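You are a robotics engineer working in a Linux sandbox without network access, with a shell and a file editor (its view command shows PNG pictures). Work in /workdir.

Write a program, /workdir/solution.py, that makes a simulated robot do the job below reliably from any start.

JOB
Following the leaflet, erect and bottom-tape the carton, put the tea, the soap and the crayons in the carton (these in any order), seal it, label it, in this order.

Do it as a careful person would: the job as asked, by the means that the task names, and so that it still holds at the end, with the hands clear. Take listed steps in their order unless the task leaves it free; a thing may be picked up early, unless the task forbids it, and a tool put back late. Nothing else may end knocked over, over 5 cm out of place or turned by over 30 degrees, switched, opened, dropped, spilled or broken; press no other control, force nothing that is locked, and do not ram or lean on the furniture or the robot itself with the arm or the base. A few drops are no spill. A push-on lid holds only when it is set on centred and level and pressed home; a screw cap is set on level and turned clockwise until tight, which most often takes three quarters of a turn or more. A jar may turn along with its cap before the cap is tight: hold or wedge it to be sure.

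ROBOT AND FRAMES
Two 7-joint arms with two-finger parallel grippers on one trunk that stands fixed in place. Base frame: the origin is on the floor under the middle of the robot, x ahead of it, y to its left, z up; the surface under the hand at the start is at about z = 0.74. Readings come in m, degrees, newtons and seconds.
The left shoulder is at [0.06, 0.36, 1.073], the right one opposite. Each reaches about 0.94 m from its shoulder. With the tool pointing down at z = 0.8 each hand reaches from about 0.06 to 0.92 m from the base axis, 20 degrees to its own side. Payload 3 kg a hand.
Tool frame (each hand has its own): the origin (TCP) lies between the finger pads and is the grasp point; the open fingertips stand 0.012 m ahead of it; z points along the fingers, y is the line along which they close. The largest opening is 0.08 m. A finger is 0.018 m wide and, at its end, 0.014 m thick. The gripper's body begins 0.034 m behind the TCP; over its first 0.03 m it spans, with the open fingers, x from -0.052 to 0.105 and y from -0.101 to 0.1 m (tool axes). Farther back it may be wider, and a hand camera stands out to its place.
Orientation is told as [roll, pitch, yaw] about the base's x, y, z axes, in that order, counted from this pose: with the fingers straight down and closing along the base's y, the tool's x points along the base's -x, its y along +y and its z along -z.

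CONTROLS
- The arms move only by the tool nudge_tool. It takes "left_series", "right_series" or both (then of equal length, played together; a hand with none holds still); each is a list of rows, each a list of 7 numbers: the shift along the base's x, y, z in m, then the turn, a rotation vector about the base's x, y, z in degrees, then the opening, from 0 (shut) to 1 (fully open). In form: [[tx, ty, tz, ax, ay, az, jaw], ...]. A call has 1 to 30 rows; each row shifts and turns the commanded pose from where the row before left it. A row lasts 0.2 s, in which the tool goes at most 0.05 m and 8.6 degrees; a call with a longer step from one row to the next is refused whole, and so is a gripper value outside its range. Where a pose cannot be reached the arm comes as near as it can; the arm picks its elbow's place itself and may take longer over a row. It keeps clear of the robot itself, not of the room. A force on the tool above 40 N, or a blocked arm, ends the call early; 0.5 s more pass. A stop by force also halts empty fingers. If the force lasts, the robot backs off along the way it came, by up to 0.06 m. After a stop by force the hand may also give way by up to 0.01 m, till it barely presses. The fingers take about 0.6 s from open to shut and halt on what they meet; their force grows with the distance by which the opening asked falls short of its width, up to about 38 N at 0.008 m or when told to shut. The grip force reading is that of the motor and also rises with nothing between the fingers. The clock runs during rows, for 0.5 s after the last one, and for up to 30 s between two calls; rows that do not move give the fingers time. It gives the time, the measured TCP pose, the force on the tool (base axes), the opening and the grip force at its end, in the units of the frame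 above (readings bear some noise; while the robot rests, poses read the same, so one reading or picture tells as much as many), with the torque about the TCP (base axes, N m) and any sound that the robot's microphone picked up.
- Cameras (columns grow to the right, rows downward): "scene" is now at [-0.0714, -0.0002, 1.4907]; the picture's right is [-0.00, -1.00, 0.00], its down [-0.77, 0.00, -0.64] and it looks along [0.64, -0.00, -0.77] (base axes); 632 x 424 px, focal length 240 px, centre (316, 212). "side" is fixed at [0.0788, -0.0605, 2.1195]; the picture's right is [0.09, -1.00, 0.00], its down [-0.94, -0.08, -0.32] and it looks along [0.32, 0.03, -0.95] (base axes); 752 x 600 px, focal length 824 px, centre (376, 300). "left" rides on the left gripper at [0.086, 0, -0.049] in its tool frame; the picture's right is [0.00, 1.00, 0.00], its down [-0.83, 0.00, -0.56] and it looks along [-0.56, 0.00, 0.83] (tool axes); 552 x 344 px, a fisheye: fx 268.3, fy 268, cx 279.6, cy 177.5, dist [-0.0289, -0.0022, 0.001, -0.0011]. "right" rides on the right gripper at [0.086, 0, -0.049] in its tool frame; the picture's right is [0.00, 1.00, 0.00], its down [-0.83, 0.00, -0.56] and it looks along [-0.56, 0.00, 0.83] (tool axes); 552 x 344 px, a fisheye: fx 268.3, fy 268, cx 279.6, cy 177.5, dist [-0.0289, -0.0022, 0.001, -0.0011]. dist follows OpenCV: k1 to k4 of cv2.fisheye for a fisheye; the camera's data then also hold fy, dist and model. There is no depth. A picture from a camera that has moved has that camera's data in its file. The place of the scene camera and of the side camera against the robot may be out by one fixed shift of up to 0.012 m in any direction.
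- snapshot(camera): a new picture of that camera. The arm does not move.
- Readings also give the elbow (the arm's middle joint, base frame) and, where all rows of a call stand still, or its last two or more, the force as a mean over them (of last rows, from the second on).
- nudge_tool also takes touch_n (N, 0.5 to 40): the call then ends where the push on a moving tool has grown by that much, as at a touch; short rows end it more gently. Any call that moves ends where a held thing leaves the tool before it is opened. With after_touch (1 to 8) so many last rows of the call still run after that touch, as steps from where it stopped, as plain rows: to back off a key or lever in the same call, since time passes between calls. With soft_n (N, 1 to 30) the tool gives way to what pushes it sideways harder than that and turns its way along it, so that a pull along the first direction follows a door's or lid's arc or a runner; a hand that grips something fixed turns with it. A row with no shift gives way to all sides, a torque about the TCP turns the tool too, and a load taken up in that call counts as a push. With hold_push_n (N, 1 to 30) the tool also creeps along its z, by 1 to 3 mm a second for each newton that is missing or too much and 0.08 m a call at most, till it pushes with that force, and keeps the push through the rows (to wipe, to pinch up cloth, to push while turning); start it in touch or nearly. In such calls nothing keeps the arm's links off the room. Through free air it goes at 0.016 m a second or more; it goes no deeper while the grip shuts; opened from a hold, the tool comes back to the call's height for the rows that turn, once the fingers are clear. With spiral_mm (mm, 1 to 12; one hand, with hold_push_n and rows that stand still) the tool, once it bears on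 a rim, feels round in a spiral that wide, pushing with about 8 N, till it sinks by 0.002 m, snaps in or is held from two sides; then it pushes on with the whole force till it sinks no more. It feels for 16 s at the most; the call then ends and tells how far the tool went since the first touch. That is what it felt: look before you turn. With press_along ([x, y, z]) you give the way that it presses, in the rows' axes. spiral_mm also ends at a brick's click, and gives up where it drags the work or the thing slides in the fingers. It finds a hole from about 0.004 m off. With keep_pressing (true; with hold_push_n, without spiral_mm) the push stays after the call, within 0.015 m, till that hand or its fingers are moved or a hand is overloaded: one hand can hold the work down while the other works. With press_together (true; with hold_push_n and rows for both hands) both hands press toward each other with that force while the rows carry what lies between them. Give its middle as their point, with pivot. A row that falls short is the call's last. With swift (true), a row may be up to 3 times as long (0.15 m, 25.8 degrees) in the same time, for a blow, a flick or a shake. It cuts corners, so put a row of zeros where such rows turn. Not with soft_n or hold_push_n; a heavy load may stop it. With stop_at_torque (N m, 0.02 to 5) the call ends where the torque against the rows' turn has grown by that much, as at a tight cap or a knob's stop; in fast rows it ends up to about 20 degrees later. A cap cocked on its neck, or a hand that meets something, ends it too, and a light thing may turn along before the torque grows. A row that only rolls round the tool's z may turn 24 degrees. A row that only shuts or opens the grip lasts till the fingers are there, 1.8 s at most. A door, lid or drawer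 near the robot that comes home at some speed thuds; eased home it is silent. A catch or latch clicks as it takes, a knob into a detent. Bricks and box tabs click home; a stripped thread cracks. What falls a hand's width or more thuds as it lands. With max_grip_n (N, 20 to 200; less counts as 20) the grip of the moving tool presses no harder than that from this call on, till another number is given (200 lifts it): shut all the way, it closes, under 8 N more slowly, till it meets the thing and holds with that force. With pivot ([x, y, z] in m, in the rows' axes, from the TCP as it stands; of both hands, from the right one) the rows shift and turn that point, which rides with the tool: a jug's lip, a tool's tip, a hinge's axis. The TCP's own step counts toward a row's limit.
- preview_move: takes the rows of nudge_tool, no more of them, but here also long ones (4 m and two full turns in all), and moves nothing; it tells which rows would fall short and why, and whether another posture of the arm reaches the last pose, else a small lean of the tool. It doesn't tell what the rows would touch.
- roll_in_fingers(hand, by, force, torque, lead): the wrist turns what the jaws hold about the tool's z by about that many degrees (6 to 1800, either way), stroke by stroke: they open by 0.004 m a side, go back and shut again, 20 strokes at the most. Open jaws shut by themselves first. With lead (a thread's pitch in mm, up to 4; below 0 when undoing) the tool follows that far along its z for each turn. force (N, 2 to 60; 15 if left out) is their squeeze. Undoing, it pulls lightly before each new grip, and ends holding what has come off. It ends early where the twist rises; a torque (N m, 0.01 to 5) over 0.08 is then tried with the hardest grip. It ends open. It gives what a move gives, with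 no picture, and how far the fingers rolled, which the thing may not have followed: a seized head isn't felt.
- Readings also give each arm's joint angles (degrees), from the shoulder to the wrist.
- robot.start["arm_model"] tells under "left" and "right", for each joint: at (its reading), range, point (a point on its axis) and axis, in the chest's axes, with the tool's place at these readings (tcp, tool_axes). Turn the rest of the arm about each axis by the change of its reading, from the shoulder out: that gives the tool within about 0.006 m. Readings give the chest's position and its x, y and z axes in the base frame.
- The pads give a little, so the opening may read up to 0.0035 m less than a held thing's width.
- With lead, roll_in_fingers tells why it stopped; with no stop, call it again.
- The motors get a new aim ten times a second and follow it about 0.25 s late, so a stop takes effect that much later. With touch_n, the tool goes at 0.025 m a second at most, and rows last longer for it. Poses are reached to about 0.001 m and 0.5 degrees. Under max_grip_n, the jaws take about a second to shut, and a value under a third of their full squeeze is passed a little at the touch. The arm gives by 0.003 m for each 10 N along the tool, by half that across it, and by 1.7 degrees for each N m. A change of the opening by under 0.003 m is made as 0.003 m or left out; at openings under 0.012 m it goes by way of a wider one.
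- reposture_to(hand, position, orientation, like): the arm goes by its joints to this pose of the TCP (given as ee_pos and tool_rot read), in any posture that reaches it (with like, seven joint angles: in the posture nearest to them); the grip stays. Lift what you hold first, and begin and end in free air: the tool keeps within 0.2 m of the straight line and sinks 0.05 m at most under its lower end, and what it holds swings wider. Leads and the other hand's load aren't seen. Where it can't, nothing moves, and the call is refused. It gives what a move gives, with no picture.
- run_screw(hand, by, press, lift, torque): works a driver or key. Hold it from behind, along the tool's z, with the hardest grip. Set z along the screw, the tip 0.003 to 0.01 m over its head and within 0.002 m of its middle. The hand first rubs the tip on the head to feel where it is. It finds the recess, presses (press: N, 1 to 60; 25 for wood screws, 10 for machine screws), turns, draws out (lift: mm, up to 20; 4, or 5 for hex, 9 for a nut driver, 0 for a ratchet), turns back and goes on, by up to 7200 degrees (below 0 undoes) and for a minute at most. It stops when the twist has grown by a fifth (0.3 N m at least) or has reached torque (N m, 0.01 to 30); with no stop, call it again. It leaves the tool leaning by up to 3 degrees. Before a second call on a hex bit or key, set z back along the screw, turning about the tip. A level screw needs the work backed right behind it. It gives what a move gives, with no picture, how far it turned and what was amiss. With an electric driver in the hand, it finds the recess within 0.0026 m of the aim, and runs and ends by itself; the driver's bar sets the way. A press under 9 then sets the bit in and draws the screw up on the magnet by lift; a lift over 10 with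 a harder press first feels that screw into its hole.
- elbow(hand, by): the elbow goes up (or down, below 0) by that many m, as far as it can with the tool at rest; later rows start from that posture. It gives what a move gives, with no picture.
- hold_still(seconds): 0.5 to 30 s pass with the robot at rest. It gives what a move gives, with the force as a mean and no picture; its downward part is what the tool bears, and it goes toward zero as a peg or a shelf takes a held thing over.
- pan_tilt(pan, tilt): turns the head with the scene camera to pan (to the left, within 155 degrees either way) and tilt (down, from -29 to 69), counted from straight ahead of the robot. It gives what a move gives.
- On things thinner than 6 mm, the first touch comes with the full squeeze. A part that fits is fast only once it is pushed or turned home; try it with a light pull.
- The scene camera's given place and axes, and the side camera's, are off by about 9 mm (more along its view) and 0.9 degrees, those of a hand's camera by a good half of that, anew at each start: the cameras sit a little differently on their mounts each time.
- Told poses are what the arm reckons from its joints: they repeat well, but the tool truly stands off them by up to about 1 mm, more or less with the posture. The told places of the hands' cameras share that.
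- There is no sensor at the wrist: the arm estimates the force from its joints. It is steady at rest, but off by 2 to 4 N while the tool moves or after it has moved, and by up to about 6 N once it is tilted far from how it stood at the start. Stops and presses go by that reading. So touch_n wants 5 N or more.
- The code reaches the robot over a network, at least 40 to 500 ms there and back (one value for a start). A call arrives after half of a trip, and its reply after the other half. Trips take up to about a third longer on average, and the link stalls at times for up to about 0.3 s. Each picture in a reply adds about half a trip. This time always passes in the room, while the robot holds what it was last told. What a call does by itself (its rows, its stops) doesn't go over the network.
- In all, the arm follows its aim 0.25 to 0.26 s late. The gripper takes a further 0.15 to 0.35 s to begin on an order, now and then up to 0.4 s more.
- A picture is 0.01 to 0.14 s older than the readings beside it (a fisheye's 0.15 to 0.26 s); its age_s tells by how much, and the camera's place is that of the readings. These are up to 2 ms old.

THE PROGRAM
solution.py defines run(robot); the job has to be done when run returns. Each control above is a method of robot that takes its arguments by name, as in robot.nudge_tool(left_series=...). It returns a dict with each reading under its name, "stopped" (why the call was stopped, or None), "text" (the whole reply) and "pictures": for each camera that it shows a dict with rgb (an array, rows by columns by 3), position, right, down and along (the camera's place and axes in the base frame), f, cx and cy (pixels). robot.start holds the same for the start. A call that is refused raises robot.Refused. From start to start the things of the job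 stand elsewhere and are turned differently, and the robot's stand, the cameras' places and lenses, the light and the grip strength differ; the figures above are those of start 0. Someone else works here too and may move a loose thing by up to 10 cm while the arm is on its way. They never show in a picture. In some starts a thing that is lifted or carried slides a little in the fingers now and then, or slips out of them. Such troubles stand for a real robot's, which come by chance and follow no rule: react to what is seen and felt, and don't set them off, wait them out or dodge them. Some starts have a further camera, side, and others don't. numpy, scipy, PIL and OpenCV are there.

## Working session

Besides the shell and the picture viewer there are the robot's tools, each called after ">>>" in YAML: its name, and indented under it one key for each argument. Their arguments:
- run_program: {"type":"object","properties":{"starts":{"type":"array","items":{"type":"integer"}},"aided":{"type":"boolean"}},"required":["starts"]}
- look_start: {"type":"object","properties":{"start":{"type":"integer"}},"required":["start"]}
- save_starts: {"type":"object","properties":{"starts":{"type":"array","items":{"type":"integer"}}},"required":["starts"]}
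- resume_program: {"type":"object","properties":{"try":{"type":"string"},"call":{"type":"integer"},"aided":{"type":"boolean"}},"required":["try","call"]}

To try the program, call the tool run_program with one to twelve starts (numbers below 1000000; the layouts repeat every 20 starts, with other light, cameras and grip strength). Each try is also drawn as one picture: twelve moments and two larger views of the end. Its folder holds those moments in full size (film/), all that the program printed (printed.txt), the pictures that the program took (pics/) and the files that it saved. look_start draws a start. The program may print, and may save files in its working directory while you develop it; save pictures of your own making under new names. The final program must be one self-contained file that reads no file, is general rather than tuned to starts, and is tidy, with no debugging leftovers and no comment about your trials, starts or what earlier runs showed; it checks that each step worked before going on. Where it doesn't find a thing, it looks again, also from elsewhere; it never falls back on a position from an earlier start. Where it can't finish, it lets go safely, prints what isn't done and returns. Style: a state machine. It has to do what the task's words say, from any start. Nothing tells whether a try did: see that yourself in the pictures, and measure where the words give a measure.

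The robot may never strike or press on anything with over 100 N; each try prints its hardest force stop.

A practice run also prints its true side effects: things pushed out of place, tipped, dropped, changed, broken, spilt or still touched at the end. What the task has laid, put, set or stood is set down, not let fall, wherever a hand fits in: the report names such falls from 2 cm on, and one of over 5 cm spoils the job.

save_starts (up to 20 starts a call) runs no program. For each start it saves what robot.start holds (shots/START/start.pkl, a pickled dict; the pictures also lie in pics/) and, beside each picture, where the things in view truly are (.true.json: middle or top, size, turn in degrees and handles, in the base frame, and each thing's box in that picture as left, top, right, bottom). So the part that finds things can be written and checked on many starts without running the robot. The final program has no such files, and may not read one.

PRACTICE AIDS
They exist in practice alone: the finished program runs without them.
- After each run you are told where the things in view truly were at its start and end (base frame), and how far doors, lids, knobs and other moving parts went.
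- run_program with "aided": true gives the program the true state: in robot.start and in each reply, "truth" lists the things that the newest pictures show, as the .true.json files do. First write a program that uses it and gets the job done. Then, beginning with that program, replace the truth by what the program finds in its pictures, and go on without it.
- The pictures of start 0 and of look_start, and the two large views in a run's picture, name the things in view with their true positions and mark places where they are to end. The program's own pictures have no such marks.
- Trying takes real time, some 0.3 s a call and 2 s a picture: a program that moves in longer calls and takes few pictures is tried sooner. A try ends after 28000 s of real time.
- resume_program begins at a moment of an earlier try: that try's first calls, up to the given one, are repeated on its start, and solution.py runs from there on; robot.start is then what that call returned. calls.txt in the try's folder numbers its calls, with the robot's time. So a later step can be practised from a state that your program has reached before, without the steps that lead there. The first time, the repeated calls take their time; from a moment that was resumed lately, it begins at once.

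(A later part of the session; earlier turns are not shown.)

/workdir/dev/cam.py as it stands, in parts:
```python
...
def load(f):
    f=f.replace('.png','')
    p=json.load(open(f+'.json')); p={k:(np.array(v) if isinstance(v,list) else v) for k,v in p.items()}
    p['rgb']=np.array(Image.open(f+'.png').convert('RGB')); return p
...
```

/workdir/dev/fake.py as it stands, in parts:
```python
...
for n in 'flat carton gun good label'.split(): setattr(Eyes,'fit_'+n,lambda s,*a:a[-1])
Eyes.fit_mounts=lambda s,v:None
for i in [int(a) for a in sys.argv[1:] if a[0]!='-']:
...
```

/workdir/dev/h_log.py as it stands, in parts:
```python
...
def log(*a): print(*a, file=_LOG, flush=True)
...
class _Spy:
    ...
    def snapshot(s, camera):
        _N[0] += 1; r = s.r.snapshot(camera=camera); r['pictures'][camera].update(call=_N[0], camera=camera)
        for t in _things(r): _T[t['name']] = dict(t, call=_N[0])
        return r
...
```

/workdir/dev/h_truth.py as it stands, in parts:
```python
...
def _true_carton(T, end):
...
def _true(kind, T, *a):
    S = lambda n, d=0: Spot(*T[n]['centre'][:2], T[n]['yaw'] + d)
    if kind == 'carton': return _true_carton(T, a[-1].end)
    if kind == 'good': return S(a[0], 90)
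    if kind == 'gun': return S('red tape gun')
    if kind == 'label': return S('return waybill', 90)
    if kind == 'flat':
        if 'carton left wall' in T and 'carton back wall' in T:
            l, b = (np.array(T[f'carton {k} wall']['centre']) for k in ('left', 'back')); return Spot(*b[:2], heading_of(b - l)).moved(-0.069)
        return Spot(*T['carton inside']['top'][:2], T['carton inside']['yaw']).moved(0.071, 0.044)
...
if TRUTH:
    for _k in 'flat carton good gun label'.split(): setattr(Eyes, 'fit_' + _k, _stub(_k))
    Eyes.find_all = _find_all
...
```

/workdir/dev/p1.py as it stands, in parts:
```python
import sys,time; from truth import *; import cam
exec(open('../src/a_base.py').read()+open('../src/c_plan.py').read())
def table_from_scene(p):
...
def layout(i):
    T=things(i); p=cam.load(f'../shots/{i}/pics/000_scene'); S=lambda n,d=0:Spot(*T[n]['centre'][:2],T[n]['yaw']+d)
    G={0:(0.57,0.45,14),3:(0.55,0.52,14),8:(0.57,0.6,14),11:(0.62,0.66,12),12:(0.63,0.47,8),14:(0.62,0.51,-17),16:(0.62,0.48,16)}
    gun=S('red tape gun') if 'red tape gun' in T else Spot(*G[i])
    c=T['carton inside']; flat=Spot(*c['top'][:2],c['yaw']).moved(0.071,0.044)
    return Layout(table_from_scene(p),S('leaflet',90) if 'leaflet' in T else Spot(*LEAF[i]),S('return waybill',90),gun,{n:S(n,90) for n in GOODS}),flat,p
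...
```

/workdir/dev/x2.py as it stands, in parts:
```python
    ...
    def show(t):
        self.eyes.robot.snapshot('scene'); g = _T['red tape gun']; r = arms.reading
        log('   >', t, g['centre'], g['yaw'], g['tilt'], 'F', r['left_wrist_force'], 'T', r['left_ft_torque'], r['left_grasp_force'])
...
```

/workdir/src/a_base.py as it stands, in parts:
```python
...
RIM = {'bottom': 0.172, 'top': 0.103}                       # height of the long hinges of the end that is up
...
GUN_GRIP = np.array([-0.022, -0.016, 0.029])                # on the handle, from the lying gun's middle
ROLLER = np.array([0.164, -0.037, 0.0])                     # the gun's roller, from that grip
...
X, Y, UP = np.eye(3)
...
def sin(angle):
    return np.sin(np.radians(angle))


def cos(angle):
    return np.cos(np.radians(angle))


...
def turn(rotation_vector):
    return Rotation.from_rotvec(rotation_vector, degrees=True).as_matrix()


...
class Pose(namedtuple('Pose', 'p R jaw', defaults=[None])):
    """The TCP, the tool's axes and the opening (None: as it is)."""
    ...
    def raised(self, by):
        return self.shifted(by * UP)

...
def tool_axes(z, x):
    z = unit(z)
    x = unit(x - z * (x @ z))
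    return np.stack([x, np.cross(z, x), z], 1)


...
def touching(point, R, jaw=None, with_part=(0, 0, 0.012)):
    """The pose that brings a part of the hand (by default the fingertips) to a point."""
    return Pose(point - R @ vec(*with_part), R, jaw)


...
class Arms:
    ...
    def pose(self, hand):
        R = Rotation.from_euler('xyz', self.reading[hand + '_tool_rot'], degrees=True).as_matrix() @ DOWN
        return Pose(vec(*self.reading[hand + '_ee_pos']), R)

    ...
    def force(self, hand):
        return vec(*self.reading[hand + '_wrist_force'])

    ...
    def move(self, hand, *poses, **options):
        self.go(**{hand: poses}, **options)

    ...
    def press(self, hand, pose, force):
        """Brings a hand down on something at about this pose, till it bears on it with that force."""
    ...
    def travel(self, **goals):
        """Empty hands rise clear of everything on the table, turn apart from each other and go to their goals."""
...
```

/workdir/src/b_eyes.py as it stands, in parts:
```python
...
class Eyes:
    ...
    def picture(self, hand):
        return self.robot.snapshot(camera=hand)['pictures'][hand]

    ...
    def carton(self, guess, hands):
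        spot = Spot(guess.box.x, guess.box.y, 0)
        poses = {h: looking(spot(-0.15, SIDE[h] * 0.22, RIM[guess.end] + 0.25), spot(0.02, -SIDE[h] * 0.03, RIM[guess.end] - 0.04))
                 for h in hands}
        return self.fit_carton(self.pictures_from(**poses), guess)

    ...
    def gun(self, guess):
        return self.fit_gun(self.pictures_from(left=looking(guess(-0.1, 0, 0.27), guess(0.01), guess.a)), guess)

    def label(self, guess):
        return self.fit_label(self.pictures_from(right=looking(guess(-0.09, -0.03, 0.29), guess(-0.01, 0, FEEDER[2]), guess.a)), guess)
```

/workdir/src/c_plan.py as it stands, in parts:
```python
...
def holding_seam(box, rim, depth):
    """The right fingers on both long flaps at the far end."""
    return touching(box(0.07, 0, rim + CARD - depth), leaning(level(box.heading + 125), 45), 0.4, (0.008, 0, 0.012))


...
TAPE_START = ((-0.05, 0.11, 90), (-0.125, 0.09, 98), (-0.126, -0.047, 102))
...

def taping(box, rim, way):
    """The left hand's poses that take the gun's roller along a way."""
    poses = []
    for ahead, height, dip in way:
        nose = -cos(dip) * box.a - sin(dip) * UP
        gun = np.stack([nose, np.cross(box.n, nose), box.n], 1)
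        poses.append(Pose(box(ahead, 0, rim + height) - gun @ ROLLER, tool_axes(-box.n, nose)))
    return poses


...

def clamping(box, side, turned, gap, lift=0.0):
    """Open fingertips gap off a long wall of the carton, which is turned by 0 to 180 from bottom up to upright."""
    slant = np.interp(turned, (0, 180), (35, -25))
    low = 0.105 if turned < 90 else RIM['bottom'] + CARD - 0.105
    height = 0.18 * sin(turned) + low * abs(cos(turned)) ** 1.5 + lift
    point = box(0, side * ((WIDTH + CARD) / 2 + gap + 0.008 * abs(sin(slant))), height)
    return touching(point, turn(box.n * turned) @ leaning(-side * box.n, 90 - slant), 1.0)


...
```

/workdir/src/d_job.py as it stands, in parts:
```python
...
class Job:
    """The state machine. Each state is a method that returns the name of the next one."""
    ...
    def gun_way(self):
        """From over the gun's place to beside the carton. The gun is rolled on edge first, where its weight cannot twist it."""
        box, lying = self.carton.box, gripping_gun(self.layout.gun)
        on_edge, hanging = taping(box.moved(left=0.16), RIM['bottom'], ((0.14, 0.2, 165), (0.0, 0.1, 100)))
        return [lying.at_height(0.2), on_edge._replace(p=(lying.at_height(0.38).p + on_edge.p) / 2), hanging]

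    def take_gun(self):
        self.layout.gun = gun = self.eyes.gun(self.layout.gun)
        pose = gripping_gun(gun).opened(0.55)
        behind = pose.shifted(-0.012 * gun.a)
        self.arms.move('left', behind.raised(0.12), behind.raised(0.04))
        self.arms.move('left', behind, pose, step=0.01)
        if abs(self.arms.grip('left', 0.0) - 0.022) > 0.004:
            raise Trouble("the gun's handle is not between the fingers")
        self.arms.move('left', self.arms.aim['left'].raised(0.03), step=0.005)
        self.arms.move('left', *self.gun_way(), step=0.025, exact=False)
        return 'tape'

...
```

```bash
cd /workdir && for r in 034 035 036; do echo $r; head -3 runs/${r}*/calls.txt | tail -0; cut -c1-100 runs/${r}*/log.txt | head -24; done; grep -n "def gunP" -B3 -A6 dev/base1.py; cat dev/e8.py | head -30
```

```text
034
2  | l [0.3707 0.0769 1.0331] e[-0.5 -0.6  0.2] F[-0.1  0.5 -4.2] w0.0218 | r [0.6183 0.0944 0.9276]
3 0.14 | l [0.3706 0.0771 1.0478] e[-0.6 -0.4 -0.1] F[ 0.  -1.8 -4.9] w0.0218 | r [0.6184 0.0943 0.9
4 0.16 | l [0.3708 0.0773 1.0676] e[-0.4 -0.2 -0.3] F[-0.4 -2.5 -5.2] w0.0218 | r [0.619  0.0944 0.9
5 0.175 | l [0.3715 0.0771 1.084 ] e[ 0.3 -0.4  1.1] F[ 0.5  0.4 -5.1] w0.0218 | r [0.6185 0.0945 0.
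  # 6 ['heard: rip']
6  | l [0.379  0.0778 1.0913] e[-0.2 -0.1  0.4] F[-1.  -0.5 -2.5] w0.0218 | r [0.6185 0.0945 0.9275]
7 -0.08 | l [0.3972 0.0774 1.0965] e[-3.  -1.6  5.6] F[-9.3 -1.3 12.4] w0.0231 | r [0.6185 0.0944 0.
8 -0.04 | l [0.4355 0.0801 1.0979] e[-4.6 -1.1  7. ] F[-15.8   2.4  18.7] w0.0274 | r [0.6187 0.0933
   tube [0.5478 0.0893 0.861 ] yaw -177.2 th 88.4  bb=90 fb=90 lb=90 rb=90
  # 11 ['right hand out of reach, approached as far as the arm can: row 2 (row 2: the arm is stretch
  STOP 14 stopped in row 4 (right hand): the force on the tool passed its limit at 48 N (the reading
Traceback (most recent call last):
  File "solution.py", line 140, in run
    try: main(Bot(robot))
         ~~~~^^^^^^^^^^^^
  File "solution.py", line 180, in main
    b.go(right=[P(-0.056, 0.21), P(-0.056, 0.19)]); tube(b); b.move('right', *P(-0.056, 0.166), step
    ~~~~^^^^^^^^^^^^^^^^^^^^^^^^^^^^^^^^^^^^^^^^^^
  File "solution.py", line 118, in go
    if 'touch_n' not in kw: raise RuntimeError('STOP')
                            ^^^^^^^^^^^^^^^^^^^^^^^^^^
RuntimeError: STOP

035
  # 2 ['heard: rip']
2  | l [0.44   0.0805 1.0907] e[ 4.6  0.3 -7.1] F[ 0.4  0.2 -4.2] w0.0218 | r [ 0.6094 -0.1573  1.02
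   tube [0.6749 0.0943 0.861 ] yaw -176.1 th 88.7  bb=52 fb=53 lb=88 rb=88
{'name': 'red tape gun', 'centre': [0.428, 0.082, 1.051], 'size': [0.307, 0.125, 0.058], 'yaw': -7.0
9  | l [0.4401 0.0812 1.1105] e[ 4.7  1.  -7.3] F[ 1.6 -0.5 -5.5] w0.0218 | r [ 0.4012 -0.0032  0.98
11  | l [0.4403 0.0803 1.1414] e[ 4.9  0.1 -6.4] F[ 1.9 -0.4 -5.5] w0.0218 | r [ 0.4012 -0.0032  0.9
   tube [0.6749 0.0943 0.861 ] yaw -176.1 th 88.7  bb=52 fb=53 lb=88 rb=88
036
2  | l [0.2911 0.0724 0.9891] e[ 0.4 -0.7  0.3] F[ 1.  -0.5 -4.3] w0.0218 | r [0.6181 0.0943 0.9274]
[65.1, -21.7, -44.5, 173.7, 109.8, 67.4, -20.0]
3 0.114 | l [0.3014 0.0733 0.9892] e[-0.3 -0.4  0.4] F[ 0.5  0.  -3.7] w0.0218 | r [0.6181 0.0943 0.
4 0.11 | l [0.3051 0.0735 0.9889] e[-0.6 -0.4  0.1] F[-1.3 -1.  -4.6] w0.0218 | r [0.6183 0.0943 0.9
5 0.106 | l [0.3078 0.0733 0.9887] e[-1.9 -0.8 -0.1] F[-4.5 -0.2 -3.2] w0.0218 | r [0.6192 0.0943 0.
6 0.102 | l [0.3109 0.0737 0.9881] e[-2.8 -0.7 -0.7] F[-6.7 -0.6 -3.9] w0.0221 | r [0.6197 0.0941 0.
  # 7 ['heard: rip']
7 (0.102, 0.14) | l [0.3117 0.0737 1.0029] e[-2.  -0.7 -0.9] F[-4.3 -0.1 -4.5] w0.0221 | r [0.6201 0
  # 8 ['heard: rip']
8 (0.102, 0.155) | l [0.3254 0.0746 1.0311] e[-1.9 -0.5 -0.8] F[-3.3 -0.8 -5.1] w0.0221 | r [0.62   
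  # 9 ['heard: rip']
9 (0.104, 0.167) | l [0.3363 0.0749 1.0533] e[-0.9 -0.7  0. ] F[-2.9 -0.4 -5.1] w0.0221 | r [0.6197 
10 (0.11, 0.176) | l [0.3397 0.0753 1.0692] e[-0.9 -0.5  0.5] F[ 1.3  0.1 -5.4] w0.0218 | r [0.6185 
11 (0.108, 0.186) | l [0.3535 0.0759 1.0852] e[ 0.1 -0.6  0.1] F[-0.3  0.2 -5.3] w0.0218 | r [0.6185
12 (0.1, 0.191) | l [0.3658 0.0762 1.0923] e[-0.1 -1.  -0.1] F[ 0.1  0.1 -4.7] w0.0218 | r [0.6186 0
13 (0.092, 0.189) | l [0.3733 0.0763 1.0908] e[-0.6 -1.3  0.4] F[ 0.3  0.7 -3.9] w0.0218 | r [0.6186
  # 14 ['heard: rip']
14 (0.088, 0.182) | l [0.3779 0.0764 1.0863] e[ 0.  -1.4  2.9] F[0.  0.3 5.9] w0.0218 | r [0.6185 0.
  # 15 ['heard: rip']
15 -0.07 | l [0.3957 0.0774 1.0863] e[-0.1 -1.4  2.9] F[-1.2  0.2  5.3] w0.0218 | r [0.6185 0.0943 0
  # 16 ['heard: rip']
16 -0.04 | l [0.4257 0.0783 1.0865] e[-0.1 -2.1  3.1] F[0.2 0.2 3.6] w0.0218 | r [0.6185 0.0942 0.92
   tube [0.5475 0.0903 0.861 ] yaw -177.2 th 88.4  bb=90 fb=90 lb=90 rb=90
{'name': 'red tape gun', 'centre': [0.418, 0.081, 1.047], 'size': [0.307, 0.125, 0.058], 'yaw': 2.0,
141-    gx = cosd(a) * d - sind(a) * UP; gz = np.cross(d, UP)
142-    return np.stack([gx, np.cross(gz, gx), gz], 1)
143-ROLLER = V(0.177, -0.037, 0.003)
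144:def gunP(p, a, d=V(-1, 0, 0)):
145-    G = gunR(d, a); return p - G @ ROLLER, G @ R0
146-def lean(u, t, cam=-1):
147-    u = unit(u); return tool(u * sind(t) - UP * cosd(t), cam * (u * cosd(t) + UP * sind(t)))
148-def at(p, R, off=(0, 0, 0.012)): return p - R @ np.array(off, float), R
149-def tube(b, look=True):
150-    if look: b.T = {}; b.snap('scene'); b.snap('side')
def gunR(d, a):
    gx = cosd(a) * d - sind(a) * UP; gz = np.cross(d, UP)
    return np.stack([gx, np.cross(gz, gx), gz], 1)
def main(b):
    g = V(0.634, 0.454, 0.769); G = rot(UP, 10)
    grip = V(-0.035, -0.02, -0.003)
    R = G @ R0
    b.move('left', g + G @ grip + UP * 0.1, R, 0.7); b.snap('left')
    b.move('left', g + G @ grip, R, 0.7); b.rep()
    b.move('left', jaw=0.0); b.rep(); b.snap('left')
    b.move('left', g + G @ grip + UP * 0.1, step=0.02); b.rep(); b.snap('left'); print(b.T['red tape gun'], b.last['left_ft_torque'])
    b.move('left', V(0.55, 0.42, 1.05)); b.rep(); print(b.T['red tape gun'], b.last['left_ft_torque'])
    roller = V(0.147, -0.052, 0)
    def P(p, a, d=V(-1, 0, 0)):
        G = gunR(d, a); return p + G @ (grip - roller), G @ R0
    b.move('left', V(0.55, 0.35, 1.1), rpy(0, 0, -90))
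    b.move('left', *P(V(0.5, 0.15, 0.92), 90)); b.rep(); b.snap('scene'); print(b.T['red tape gun'], b.last['left_ft_torque'], b.last['left_joint angles'])
    b.move('right', *look_pose(V(0.5, -0.03, 1.0), V(0.5, 0.15, 0.92), V(0, 0, 1))); b.snap('right')
    b.move('left', *P(V(0.5, 0.15, 0.92), 60, V(-0.7071, -0.7071, 0))); b.snap('right'); print(b.T['red tape gun'], b.last['left_ft_torque'], b.last['left_joint angles'])
    b.move('left', *P(V(0.5, 0.15, 0.92), 60)); b.snap('scene'); b.snap('side')
```

```bash
cd /workdir && python3 - <<'E'
s=open('src/c_plan.py').read()
old=s[s.index("def taping("):s.index("def clamping(")]
new='''def taping(box, rim, way, slip=(0, 0, 0)):
    """The left hand's poses that take the gun's roller along a way. slip: how the gun has moved between the pads."""
    poses = []
    for ahead, height, dip in way:
        nose = -cos(dip) * box.a - sin(dip) * UP
        grip = box(ahead, 0, rim + height) - np.stack([nose, np.cross(box.n, nose), box.n], 1) @ ROLLER
        poses.append(touching(grip, tool_axes(-box.n, nose) @ turn(Y * slip[2]), None, (slip[0], 0, slip[1])))
    return poses


def gripping_gun(gun, rolled=0.0):
    """The left hand on the handle of the gun, which lies on the table or is rolled up on the rim of its roll."""
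    rim, roll = gun(0.046, 0.061), turn(-rolled * gun.a)
    return Pose(rim + roll @ (gun(*GUN_GRIP) - rim), roll @ tool_axes(-UP, gun.a))


'''
s=s.replace(old,new); open('src/c_plan.py','w').write(s)
s=open('src/d_job.py').read()
s=s.replace("""        self.arms.move('left', self.arms.aim['left'].raised(0.03), step=0.005)
""","""        self.eyes.gun_in_hand()
        self.arms.move('left', *[gripping_gun(gun, rolled) for rolled in range(4, 45, 4)], exact=False)
        self.eyes.gun_in_hand()
""").replace("box, lying = self.carton.box, gripping_gun(self.layout.gun)","box, lying = self.carton.box, gripping_gun(self.layout.gun, 44)")
import re
s=re.sub(r"taping\(box, rim, (TAPE_\w+)\)",r"taping(box, rim, \1, self.eyes.gun_in_hand())",s)
open('src/d_job.py','w').write(s)
s=open('src/b_eyes.py').read()
s=s.replace('''    def label(self''','''    def gun_in_hand(self):
        return self.fit_slip([self.picture('left')], self.arms.pose('left'))

    def label(self''')
open('src/b_eyes.py','w').write(s)
s=open('dev/h_truth.py').read()
s=s.replace("""    if kind == 'label'""","""    if kind == 'slip':
        g = T['red tape gun']; c, h = ((np.array(v) - a[0].p) @ a[0].R for v in (g['centre'], g['handles'][0]))
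        p = np.degrees(np.arctan2(c[2] - h[2], c[0] - h[0])); return tuple(round(float(v), 4) for v in (c[0] + GUN_GRIP[0] * cos(p), c[2] + GUN_GRIP[0] * sin(p), p))
    if kind == 'label'""").replace("gun label'.split","gun label slip'.split")
open('dev/h_truth.py','w').write(s)
s=open('dev/fake.py').read().replace("Eyes.fit_mounts=","Eyes.fit_slip=lambda *a:(0,0,0)\nEyes.fit_mounts="); open('dev/fake.py','w').write(s)
E
./B truth resume=47_3@118
```

```text
(no output)
```

>>> resume_program:
  try: "047_start3"
  call: 118
  aided: true

```text
start 3: the program ran to its end; ended at 665 s after 147 calls; force stops 0; side effects: soap was let fall 2 cm into its place; picture: runs/051_start3/film.png
truly, at the start (base frame, m): tea middle [0.534, -0.035, 0.77], turned 101.0 degrees; carton inside top [0.445, 0.25, 0.813], turned -90.0 degrees; soap middle [0.355, -0.08, 0.757], turned -178.0 degrees; crayons middle [0.459, -0.301, 0.754], turned 99.0 degrees; return waybill middle [0.565, -0.19, 0.815], turned -90.0 degrees; label feeder middle [0.591, -0.19, 0.777], turned -90.0 degrees; carton left wall middle [0.49, 0.28, 0.748], turned to 2.0 degrees (shut 90.0, open 0.0); carton left bottom flap middle [0.408, 0.28, 0.748], turned to 0.0 degrees (shut 90.0, open 0.0); carton front bottom flap middle [0.404, 0.25, 0.742], turned to 0.0 degrees (shut 90.0, open 0.0); carton left top flap middle [0.572, 0.28, 0.748], turned to 0.0 degrees (shut 90.0, open 0.0); carton front top flap middle [0.576, 0.25, 0.742], turned to 0.0 degrees (shut 90.0, open 0.0); carton back wall middle [0.49, 0.11, 0.751], turned to 178.0 degrees (shut 90.0, open 0.0); carton back bottom flap middle [0.404, 0.11, 0.751], turned to 0.0 degrees (shut 90.0, open 0.0);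 carton back top flap middle [0.576, 0.11, 0.751], turned to 0.0 degrees (shut 90.0, open 0.0); carton right wall middle [0.49, 0.08, 0.744], turned to 2.0 degrees (shut 90.0, open 0.0); carton right bottom flap middle [0.408, 0.08, 0.744], turned to -0.0 degrees (shut 90.0, open 0.0)
truly, at the end (base frame, m): carton middle [0.474, 0.251, 0.792], turned -20.0 degrees; soap middle [0.477, 0.177, 0.764], turned 72.0 degrees; crayons middle [0.493, 0.17, 0.795], turned 70.0 degrees; return waybill middle [0.565, -0.19, 0.815], turned -90.0 degrees; red tape gun middle [0.563, 0.459, 0.769], turned 27.0 degrees; carton back top flap middle [0.439, 0.136, 0.87], turned to 41.6 degrees (shut 90.0, open 0.0); carton left top flap middle [0.391, 0.206, 0.84], turned to 88.3 degrees (shut 90.0, open 0.0); carton front top flap middle [0.466, 0.228, 0.869], turned to 42.4 degrees (shut 90.0, open 0.0); carton back wall middle [0.431, 0.114, 0.792], turned to 92.4 degrees (shut 90.0, open 0.0); carton right top flap middle [0.514, 0.159, 0.84], turned to 88.2 degrees (shut 90.0, open 0.0); carton left wall middle [0.357, 0.217, 0.792], turned to 87.6 degrees (shut 90.0, open 0.0); carton front bottom flap middle [0.462, 0.217, 0.742], turned to 90.0 degrees (shut 90.0, open 0.0); carton back bottom flap middle [0.443, 0.148, 0.742], turned to 90.0 degrees (shut 90.0, open 0.0); carton right wall middle [0.548, 0.148, 0.792], turned to 87.6 degrees (shut 90.0, open 0.0); carton left bottom flap middle [0.391, 0.206, 0.745], turned to 89.7 degrees (shut 90.0, open 0.0); carton right bottom flap middle [0.514, 0.159, 0.745], turned to 89.7 degrees (shut 90.0, open 0.0)
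truly, parts that move: carton left wall turns from 90 (shut) to 0 (open) degrees: 2 at the start, 2 to 87.6 on the way, 87.6 at the end; carton left bottom flap turns from 90 (shut) to 0 (open) degrees: 0 at the start, 0 to 90 on the way, 89.7 at the end; carton front bottom flap turns from 90 (shut) to 0 (open) degrees: 0 at the start, 0 to 90.3 on the way, 90 at the end; carton left top flap turns from 90 (shut) to 0 (open) degrees: 0 at the start, -0.8 to 109.4 on the way, 88.3 at the end; carton front top flap turns from 90 (shut) to 0 (open) degrees: 0 at the start, -117.8 to 90.9 on the way, 42.4 at the end; carton back wall turns from 90 (shut) to 0 (open) degrees: 178 at the start, 92.4 to 178 on the way, 92.4 at the end; carton back bottom flap turns from 90 (shut) to 0 (open) degrees: 0 at the start, 0 to 90.3 on the way, 90 at the end; carton back top flap turns from 90 (shut) to 0 (open) degrees: 0 at the start, -118.1 to 90.3 on the way, 41.6 at the end
265 take_gun <run_path>.Trouble: stopped in row 4 (left hand): the held thing left the tool; the commanded pose is now the measured one
```

```bash
cd /workdir && bash L
```

```text
/workdir/runs/051_start3
== take_gun @118
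119 pictures_from+3 t293 L F0,-1,1 w80.0 
   see gun (0.534, 0.504) heading 10.0
121 take_gun+4 t300 L F-1,0,2 w43.8 
122 take_gun+5 t302 L F-3,-1,2 w43.8 
123 take_gun+6 t303 L F0,-1,2 w22.0 
   see slip (0.0052, 0.0034, 0.0)
125 take_gun+9 t307 L F0,0,-2 w22.0 
   see slip (0.0048, 0.0035, 0.889)
127 take_gun+11 t313 L F-2,2,-3 w22.0 
== tape @127
   see carton ((0.444, 0.189) heading -21.7, 87.6, (88.6, 88.6, 52.6, 52.3), 'bottom')
129 tape+3 t317 R F-3,2,1 w32.0 
130 tape+4 t319 R F-1,3,7 w31.8 
131 tape+4 t320 R F-2,2,8 w32.2 
132 tape+4 t322 R F-2,2,9 w32.0 
133 tape+4 t323 R F-2,2,17 w32.0 
134 tape+4 t324 R F-1,2,20 w32.0 
135 tape+4 t325 R F-2,2,23 w32.0 
   see slip (0.0061, 0.0033, 0.2606)
137 tape+5 t330 L F-2,2,-2 w22.0 
   see slip (0.0062, 0.0037, 0.6531)
139 tape+6 t338 L F-4,2,4 w22.0 heard: rip, snap, rip 
140 tape+6 t339 L F-3,1,2 w22.0 
141 tape+8 t342 R F-1,1,0 w24.0 heard: rip, rip, rip 
   see slip (0.0072, 0.0039, 1.3127)
143 tape+10 t349 L F-3,3,5 w22.0 heard: rip, rip, rip, rip, rip 
144 tape+10 t352 L F-2,3,6 w22.4 heard: rip 
145 tape+11 t354 R F-1,0,1 w24.0 
146 tape+12 t355 R F-1,1,1 w24.0 
147 tape+12 t356 R F-1,1,2 w24.0 
148 tape+12 t358 R F-2,0,8 w24.0 
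149 tape+12 t359 R F-2,0,13 w24.0 
150 tape+12 t360 R F-2,-1,17 w24.0 
151 tape+12 t361 R F-3,-1,19 w24.0 
   see slip (0.0057, 0.0033, 0.4968)
153 tape+13 t368 L F-1,1,-1 w22.8 
154 tape+13 t370 L F-1,0,-2 w22.8 
   see slip (0.0082, 0.0036, 0.3404)
156 tape+14 t374 L F-2,2,-3 w22.8 heard: snap 
   see slip (0.0085, 0.0028, 0.198)
158 tape+15 t377 L F-3,2,-3 w22.0 
159 tape+16 t378 R F-1,2,1 w24.0 
== return_gun @159
160 return_gun+2 t385 L F-1,0,-2 w22.0 
161 return_gun+2 t387 L F-1,-1,-3 w22.0 
162 return_gun+3 t390 L F-1,0,3 w22.0 
163 return_gun+4 t392 L F0,0,1 w44.0 
164 return_gun+5 t393 L F1,-1,2 w44.0 
165 pictures_from+3 t399 L F0,0,1 w80.0 R F-1,2,1 w80.0 
   see carton ((0.441, 0.179) heading -19.9, 87.6, (90.0, 90.0, 90.1, 90.3), 'bottom')
== turn_over @167
168 turn_over+7 t404 L F-1,1,2 w80.0 R F-2,1,2 w80.0 
169 turn_over+8 t406 L F7,22,3 w80.0 R F-12,-18,8 w80.0 
170 turn_over+9 t413 L F4,20,-1 w80.0 R F-9,-16,4 w80.0 
171 turn_over+9 t419 L F2,18,3 w80.0 R F-8,-16,2 w80.0 
172 turn_over+10 t420 L F3,19,1 w80.0 R F-8,-16,3 w80.0 
173 turn_over+11 t422 L F-1,0,2 w80.0 R F-3,3,2 w80.0 
174 pictures_from+3 t429 L F1,0,2 w80.0 R F0,0,1 w80.0 
175 pictures_from+3 t431 L F0,0,2 w80.0 R F-1,2,2 w80.0 
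   see carton ((0.456, 0.181) heading -20.1, 92.4, (-0.8, 0.4, 1.0, 0.4), 'top')
== spread @177
178 spread+8 t436 L F0,-1,2 w0.0 R F0,2,2 w0.0 
179 spread+9 t440 L F0,-1,8 w0.0 R F-1,1,10 w0.0 
180 spread+10 hold_ t445 L F0,-1,7 w0.0 R F-1,1,8 w0.0 
181 spread+11 t446 L F-1,0,1 w0.0 R F-2,0,0 w0.0 
182 pictures_from+3 t450 L F0,0,2 w79.8 R F-1,0,2 w80.0 
   see carton ((0.456, 0.180) heading -20.1, 92.4, (-0.7, 0.4, -68.4, -68.6), 'top')
== pack @184
185 pictures_from+3 t455 R F-1,1,1 w80.0 
   see good tea (0.460, -0.161) heading 180.0
187 take_good+1 t457 R F-2,1,2 w66.0 
188 take_good+2 t458 R F0,0,2 w66.0 
189 take_good+3 t460 R F0,0,2 w49.0 
190 pack+12 t463 L F-1,0,1 w79.8 
191 pack+12 repos t468 L F0,0,0 w79.8 R F-1,2,2 w49.0 
192 pack+15 t475 R F-2,0,0 w49.0 
193 pack+16 t477 R F0,-2,8 w49.0 
194 pack+17 t480 R F-1,0,3 w64.0 
195 pack+18 t481 R F0,0,0 w64.0 
196 pictures_from+3 t486 L F-1,-1,2 w79.8 R F-1,0,0 w80.0 
   see carton ((0.457, 0.180) heading -20.4, 92.4, (-0.7, 0.4, -68.4, -68.6), 'top')
== pack @198
199 pictures_from+3 t491 R F-1,1,1 w80.0 
   see good soap (0.730, -0.251) heading -60.0
201 take_good+1 t494 R F-2,1,1 w68.0 
202 take_good+2 t495 R F-1,2,2 w68.0 
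203 take_good+3 t497 R F-1,1,2 w51.8 
204 pack+12 t500 L F-1,-1,1 w79.8 
205 pack+15 t507 R F1,2,0 w51.8 
206 pack+15 t508 R F0,1,0 w51.8 
207 pack+16 t510 R F-2,3,8 w51.8 
208 pack+17 t512 R F-2,2,3 w63.8 
209 pack+18 t514 R F0,1,0 w63.8 
210 pictures_from+3 t518 L F0,-1,3 w79.8 R F-1,1,2 w79.8 
   see carton ((0.457, 0.180) heading -20.4, 92.4, (-0.7, 0.4, -68.4, -68.6), 'top')
== pack @212
213 pictures_from+3 t522 R F-2,2,2 w79.8 
   see good crayons (0.459, -0.301) heading 189.0
215 take_good+1 t524 R F-1,2,3 w63.8 
216 take_good+2 t526 R F-1,1,2 w63.8 
217 take_good+3 t527 R F-1,1,2 w47.2 
218 pack+12 t531 L F0,0,1 w79.8 
219 pack+15 t536 R F-1,0,1 w47.2 
220 pack+16 t538 R F-2,2,9 w47.2 
221 pack+17 t540 R F-2,1,3 w64.0 
222 pack+18 t542 R F-1,0,0 w64.0 
223 pictures_from+3 t546 L F-1,-1,2 w79.8 R F-2,1,1 w80.0 
   see carton ((0.457, 0.180) heading -20.4, 92.4, (-0.7, 0.4, -68.4, -68.6), 'top')
== pack @225
== fold_ends @225
226 fold_ends+9 t551 L F-1,1,1 w79.8 R F0,0,0 w0.0 
227 fold_ends+10 t558 R F-1,0,4 w0.0 
228 fold_ends+10 t560 R F3,0,5 w0.0 
229 fold_ends+11 t561 R F1,-1,4 w0.0 
230 fold_ends+12 t564 R F-1,-1,1 w0.0 
231 pictures_from+3 t567 L F0,-1,1 w79.8 R F0,1,1 w80.0 
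   see carton ((0.456, 0.180) heading -20.1, 92.4, (53.9, 0.4, -68.3, -68.5), 'top')
== fold_ends @233
234 fold_ends+9 t572 L F0,0,1 w79.8 R F-2,-1,1 w0.0 
235 fold_ends+10 t578 R F-1,-1,3 w0.0 
236 fold_ends+10 t581 R F-1,2,4 w0.0 
237 fold_ends+11 t582 R F-1,0,4 w0.0 
238 fold_ends+12 t585 R F-1,-1,1 w0.0 
239 pictures_from+3 t588 L F-1,-1,2 w79.8 R F0,1,1 w80.0 
   see carton ((0.451, 0.183) heading -20.1, 92.4, (53.9, 53.3, -68.3, -68.5), 'top')
== fold_ends @241
== fold_sides @241
242 fold_sides+4 t596 L F-2,0,2 w0.0 R F-1,1,1 w80.0 
243 fold_sides+4 t597 L F-2,0,2 w0.0 R F-1,1,2 w80.0 
244 fold_sides+5 t600 R F-2,0,8 w80.0 
245 fold_sides+10 t606 L F0,1,6 w0.0 
246 fold_sides+10 t607 L F-4,2,19 w0.0 
247 fold_sides+8 t614 R F-2,2,2 w0.0 
248 fold_sides+8 t618 R F-3,0,1 w0.0 
249 fold_sides+10 t624 R F-2,0,6 w0.0 
250 fold_sides+10 t625 R F-4,2,11 w0.0 
251 fold_sides+11 hold_ t634 L F-2,2,20 w0.0 R F-4,2,11 w0.0 
252 fold_sides+12 t636 L F-2,0,3 w0.0 R F-2,2,2 w0.0 
253 pictures_from+3 t643 L F0,0,1 w79.6 R F0,1,1 w79.6 
254 pictures_from+3 t644 L F0,0,2 w79.6 R F-2,1,1 w79.6 
   see carton ((0.452, 0.182) heading -19.9, 92.4, (88.3, 88.2, 42.4, 41.6), 'top')
== take_gun @256
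257 pictures_from+3 t649 L F-1,-2,1 w79.6 
   see gun (0.539, 0.502) heading 10.0
259 take_gun+4 t656 L F-1,0,1 w43.6 
260 take_gun+5 t658 L F-2,-2,2 w43.6 
261 take_gun+6 t660 L F1,-2,0 w22.0 
   see slip (0.006, -0.0006, 0.3186)
263 take_gun+9 t663 L F1,0,-2 w22.0 
   see slip (0.0058, -0.0009, 0.2584)
265 take_gun+11 t665 L F0,-1,1 w0.0 stopped in row 4 (left hand): the held thing left the tool; the commanded pose is now the measured one
<run_path>.Trouble: stopped in row 4 (left hand): the held thing left the tool; the commanded pose is now the measured one

real 441 cpu 2
```

```bash
cd /workdir && cat > dev/rec.py <<'E'
import pickle, glob, json, numpy as np, cv2
from PIL import Image
def records(run, kind=None):
    """records of a run with their pictures loaded"""
    out = []
    for d in sorted(glob.glob(f'/workdir/runs/{run}')):
        try: R = pickle.load(open(d + '/rec.pkl', 'rb'))
        except FileNotFoundError: continue
        files = {c: [(f, np.array(json.load(open(f))['position'])) for f in sorted(glob.glob(d + f'/pics/*_{c}.json'), key=lambda f: int(f.split('/')[-1].split('_')[0]))][1:] for c in ('left', 'right', 'scene')}
        at = {c: 0 for c in files}; seen = {}
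        for r in R:
            for p in r['pics']:
                c = p['camera']
                if p['call'] not in seen:
                    while np.abs(files[c][at[c]][1] - p.get('told', p)['position']).max() > 1e-4: at[c] += 1
                    seen[p['call']] = files[c][at[c]][0][:-4] + 'png'; at[c] += 1
                p['file'] = seen[p['call']]
            r['run'] = d.split('/')[-1]
            if kind in (None, r['kind']):
                for p in r['pics']:
                    p['rgb'] = np.array(Image.open(p['file']).convert('RGB'))
                    for k in ('position', 'right', 'down', 'along', 'dist'): p[k] = np.array(p.get(k, 0))
                out.append(r)
    return out
E
cd dev && python3 - <<'E'
from rec import *; import cam
S=records('051*','slip'); C=records('051*','carton')
cam.show([cv2.resize(r['rgb'],None,fx=0.75,fy=0.75,interpolation=cv2.INTER_AREA) for r in [S[0]['pics'][0],S[3]['pics'][0],S[6]['pics'][0]]+C[1]['pics']+C[2]['pics'][:1]+C[6]['pics']+C[9]['pics'][:1]],3)
E
```

```text
Traceback (most recent call last):
  File "<stdin>", line 2, in <module>
  File "/workdir/dev/rec.py", line 15, in records
    while np.abs(files[c][at[c]][1] - p.get('told', p)['position']).max() > 1e-4: at[c] += 1
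                 ~~~~~~~~^^^^^^^
IndexError: list index out of range
```

View /tmp/a.png

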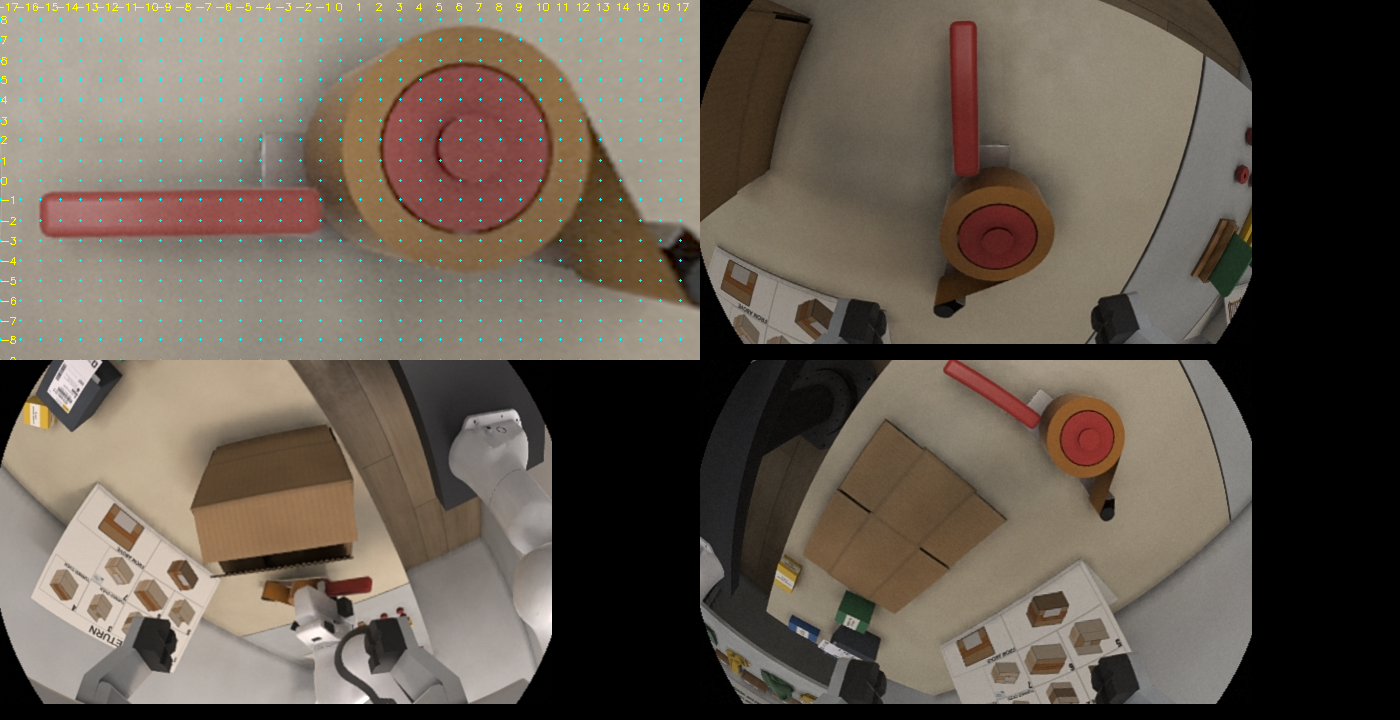

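```bash
cd /workdir && cat $(ls runs/051*/pics/*_left.json | sed -n 2p) | head -c 400; ls runs/051*/pics | grep png | head -8 | tr '\n' ' '; sed -i 's/))\]\[1:\] for c in/)) if "\/000_" not in f] for c in/; s/> 1e-4/> 1e-3/' dev/rec.py; cd dev && python3 - <<'E'
from rec import *; import cam
S=records('051*','slip'); C=records('051*','carton')
cam.show([cv2.resize(r['rgb'],None,fx=0.75,fy=0.75,interpolation=cv2.INTER_AREA) for r in [S[0]['pics'][0],S[3]['pics'][0],S[6]['pics'][0]]+C[1]['pics']+C[2]['pics'][:1]+C[6]['pics']+C[9]['pics'][:1]],3)
E
```

```text
{"position": [0.5981, 0.4962, 0.8224], "right": [0.177, -0.9842, -0.0001], "down": [-0.8143, -0.1465, 0.5618], "along": [-0.5529, -0.0994, -0.8274], "f": 268.3, "cx": 279.6, "cy": 177.5, "fy": 268.0, "dist": [-0.0289, -0.0022, 0.001, -0.0011], "model": "fisheye", "age_s": 0.192}151_right.png 153_left.png 157_left.png 160_left.png 162_right.png 171_left.png 173_left.png 178_left.png 
```

View /tmp/a.png

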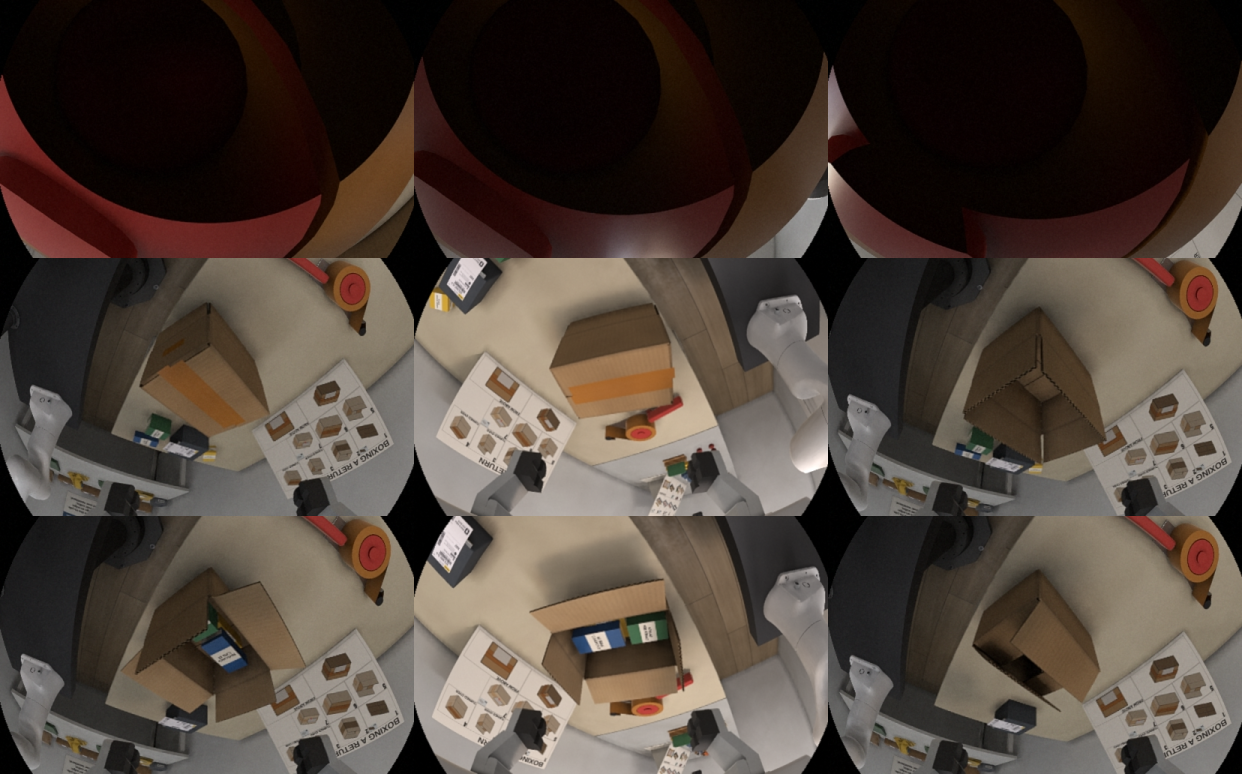

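```bash
cd /workdir && cat > dev/x2.py <<'E'
def _x(self):
    arms, box, rim = self.arms, self.carton.box, RIM[self.carton.end]
    arms.travel(right=holding_seam(box, rim, -0.06))
    arms.press('right', holding_seam(box, rim, 0.006), 25)
    slip = (0.006, 0.0035, 0.5)
    arms.move('left', *taping(box, rim, TAPE_START, slip), step=0.025)
    def to(*w):
        arms.move('left', *taping(box, rim, [w], slip), step=0.004); r = arms.reading
        log('   >', w, np.round(arms.force('left') @ box.axes, 1), np.round(arms.force('right') @ box.axes, 1), r['left_width'], r['left_grasp_force'], [l for l in r['text'].splitlines() if l.startswith('heard')])
    for x in (0.12, 0.112, 0.108, 0.104, 0.1, 0.096, 0.092, 0.088): to(-x, -0.047, 102)
    for z in (-0.041, -0.035, -0.029, -0.023, -0.017, -0.011, -0.005, 0.001): to(-0.088, z, 102)
    for x, z in ((0.098, 0.006), (0.1, 0.012), (0.097, 0.017), (0.091, 0.016), (0.088, 0.012), (0.08, 0.012), (0.07, 0.012)): to(-x, z, 103)
    self.eyes.gun_in_hand(); self.eyes.robot.snapshot('scene'); log('   >', _true_carton(_T, 'bottom'))
Job.tape = _x
E
./B truth resume=51@127 extra=dev/x2.py; head -3 runs/051*/calls.txt;  sed -n 125,128p runs/051*/calls.txt
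```

```text
1 2.4 s nudge_tool
2 2.7 s snapshot
3 3.0 s snapshot
125 306.6 s nudge_tool
126 306.8 s snapshot
127 312.7 s nudge_tool
128 312.9 s snapshot
```

>>> resume_program:
  try: "051_start3"
  call: 127
  aided: true

```text
start 3: the program ran to its end; ended at 355 s after 32 calls; force stops 0; side effects: return box back bottom is still touched; return box front bottom is still touched; return gun is still touched; picture: runs/052_start3/film.png
truly, at the start (base frame, m): tea middle [0.534, -0.035, 0.77], turned 101.0 degrees; carton inside top [0.445, 0.25, 0.813], turned -90.0 degrees; soap middle [0.355, -0.08, 0.757], turned -178.0 degrees; crayons middle [0.459, -0.301, 0.754], turned 99.0 degrees; return waybill middle [0.565, -0.19, 0.815], turned -90.0 degrees; label feeder middle [0.591, -0.19, 0.777], turned -90.0 degrees; carton left wall middle [0.49, 0.28, 0.748], turned to 2.0 degrees (shut 90.0, open 0.0); carton left bottom flap middle [0.408, 0.28, 0.748], turned to 0.0 degrees (shut 90.0, open 0.0); carton front bottom flap middle [0.404, 0.25, 0.742], turned to 0.0 degrees (shut 90.0, open 0.0); carton left top flap middle [0.572, 0.28, 0.748], turned to 0.0 degrees (shut 90.0, open 0.0); carton front top flap middle [0.576, 0.25, 0.742], turned to 0.0 degrees (shut 90.0, open 0.0); carton back wall middle [0.49, 0.11, 0.751], turned to 178.0 degrees (shut 90.0, open 0.0); carton back bottom flap middle [0.404, 0.11, 0.751], turned to 0.0 degrees (shut 90.0, open 0.0); carton back top flap middle [0.576, 0.11, 0.751], turned to 0.0 degrees (shut 90.0, open 0.0); carton right wall middle [0.49, 0.08, 0.744], turned to 2.0 degrees (shut 90.0, open 0.0); carton right bottom flap middle [0.408, 0.08, 0.744], turned to -0.0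 degrees (shut 90.0, open 0.0)
truly, at the end (base frame, m): carton middle [0.47, 0.248, 0.861], turned 160.0 degrees; tea middle [0.46, -0.161, 0.77], turned 90.0 degrees; carton inside top [0.445, 0.181, 0.906], turned 160.0 degrees; soap middle [0.73, -0.251, 0.757], turned -150.0 degrees; crayons middle [0.459, -0.301, 0.754], turned 99.0 degrees; return waybill middle [0.565, -0.19, 0.815], turned -90.0 degrees; carton left bottom flap middle [0.505, 0.16, 0.908], turned to 90.0 degrees (shut 90.0, open 0.0); red tape gun middle [0.3, 0.241, 1.051], turned -29.0 degrees; carton left wall middle [0.537, 0.146, 0.861], turned to 87.6 degrees (shut 90.0, open 0.0); carton front bottom flap middle [0.457, 0.214, 0.912], turned to 90.3 degrees (shut 90.0, open 0.0); carton back bottom flap middle [0.427, 0.149, 0.912], turned to 90.4 degrees (shut 90.0, open 0.0); carton back wall middle [0.414, 0.115, 0.861], turned to 92.4 degrees (shut 90.0, open 0.0); carton right bottom flap middle [0.38, 0.203, 0.908], turned to 90.0 degrees (shut 90.0, open 0.0); carton left top flap middle [0.538, 0.146, 0.779], turned to -0.8 degrees (shut 90.0, open 0.0); carton front top flap middle [0.469, 0.246, 0.775], turned to 2.9 degrees (shut 90.0, open 0.0); carton right wall middle [0.347, 0.217, 0.861], turned to 87.6 degrees (shut 90.0, open 0.0)
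truly, parts that move: carton left wall turns from 90 (shut) to 0 (open) degrees: 2 at the start, 2 to 87.6 on the way, 87.6 at the end; carton left bottom flap turns from 90 (shut) to 0 (open) degrees: 0 at the start, 0 to 90 on the way, 90 at the end; carton front bottom flap turns from 90 (shut) to 0 (open) degrees: 0 at the start, 0 to 90.3 on the way, 90.3 at the end; carton left top flap turns from 90 (shut) to 0 (open) degrees: 0 at the start, -0.8 to 0 on the way, -0.8 at the end; carton front top flap turns from 90 (shut) to 0 (open) degrees: 0 at the start, 0 to 3.3 on the way, 2.9 at the end; carton back wall turns from 90 (shut) to 0 (open) degrees: 178 at the start, 92.4 to 178 on the way, 92.4 at the end; carton back bottom flap turns from 90 (shut) to 0 (open) degrees: 0 at the start, 0 to 90.4 on the way, 90.4 at the end; carton back top flap turns from 90 (shut) to 0 (open) degrees: 0 at the start, 0 to 2.2 on the way, 1.6 at the end
```

```bash
cd /workdir && bash L | grep '>\|see'
```

```text
   > (-0.12, -0.047, 102) [-3.7  0.4 -3.2] [-4.1  0.9 23.1] 0.022 20.0 []
   > (-0.112, -0.047, 102) [-3.3 -0.  -2.1] [-4.5  0.8 23.9] 0.022 20.5 []
   > (-0.108, -0.047, 102) [-6.   1.1 -1.9] [-3.4  1.1 23. ] 0.022 19.8 []
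   > (-0.104, -0.047, 102) [-7.4  1.3 -0.6] [-3.7  0.9 23.3] 0.0224 20.3 ['heard: rip']
   > (-0.1, -0.047, 102) [-7.7  0.9 -1.7] [-3.8  1.1 23.1] 0.0226 20.2 []
   > (-0.096, -0.047, 102) [-7.6  0.8 -1. ] [-3.8  0.3 23.3] 0.023 20.5 []
   > (-0.092, -0.047, 102) [-7.9  1.3 -2.1] [-3.8  0.1 23.6] 0.0234 19.5 []
   > (-0.088, -0.047, 102) [-7.8  1.2 -2.2] [-3.7  0.4 23.3] 0.0238 20.0 []
   > (-0.088, -0.041, 102) [-8.3 -1.  -3.4] [-3.4  0.2 23.5] 0.0238 20.0 []
   > (-0.088, -0.035, 102) [-7.1 -0.  -2.2] [-3.2  0.6 23.2] 0.0238 19.8 []
   > (-0.088, -0.029, 102) [-6.6  0.6 -2.9] [-3.2  0.8 23.3] 0.0238 20.3 ['heard: rip']
   > (-0.088, -0.023, 102) [-7.   0.5 -1.8] [-3.3  1.1 23.2] 0.0238 20.0 []
   > (-0.088, -0.017, 102) [-6.7  0.6 -1.9] [-3.3  1.  23.1] 0.0238 19.9 []
   > (-0.088, -0.011, 102) [-7.3  1.  -2.2] [-2.8  1.1 22.9] 0.0238 19.7 ['heard: rip']
   > (-0.088, -0.005, 102) [-6.9  0.4 -3. ] [-2.9  0.5 23.2] 0.0238 19.8 []
   > (-0.088, 0.001, 102) [-7.   0.8 -1.8] [-3.   1.1 23.4] 0.0238 20.0 []
   > (-0.098, 0.006, 103) [-3.1  0.5 -0.4] [-2.9  1.3 22.9] 0.023 20.3 []
   > (-0.1, 0.012, 103) [-3.4 -0.3  1.5] [-2.9 -0.3 23.6] 0.022 20.5 ['heard: rip']
   > (-0.097, 0.017, 103) [-3.1  0.5 -1.7] [-3.3  1.  23.4] 0.022 20.4 []
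   > (-0.091, 0.016, 103) [-4.8  0.1 -2.1] [-3.6  0.9 23.6] 0.022 20.2 []
   > (-0.088, 0.012, 103) [-4.1  1.1  5. ] [-3.1  1.8 23. ] 0.022 19.5 []
   > (-0.08, 0.012, 103) [-3.5  1.2  2.9] [-3.6  0.9 23.9] 0.022 20.0 []
   > (-0.07, 0.012, 103) [-3.8 -0.3  2.7] [-3.   0.6 23.5] 0.022 20.2 ['heard: rip']
   see slip (0.009, 0.0034, 2.6329)
   > Carton(box=(0.441, 0.181) heading -20.4, skew=87.6, flaps=(90.0, 90.0, 90.3, 90.4), end='bottom')
```

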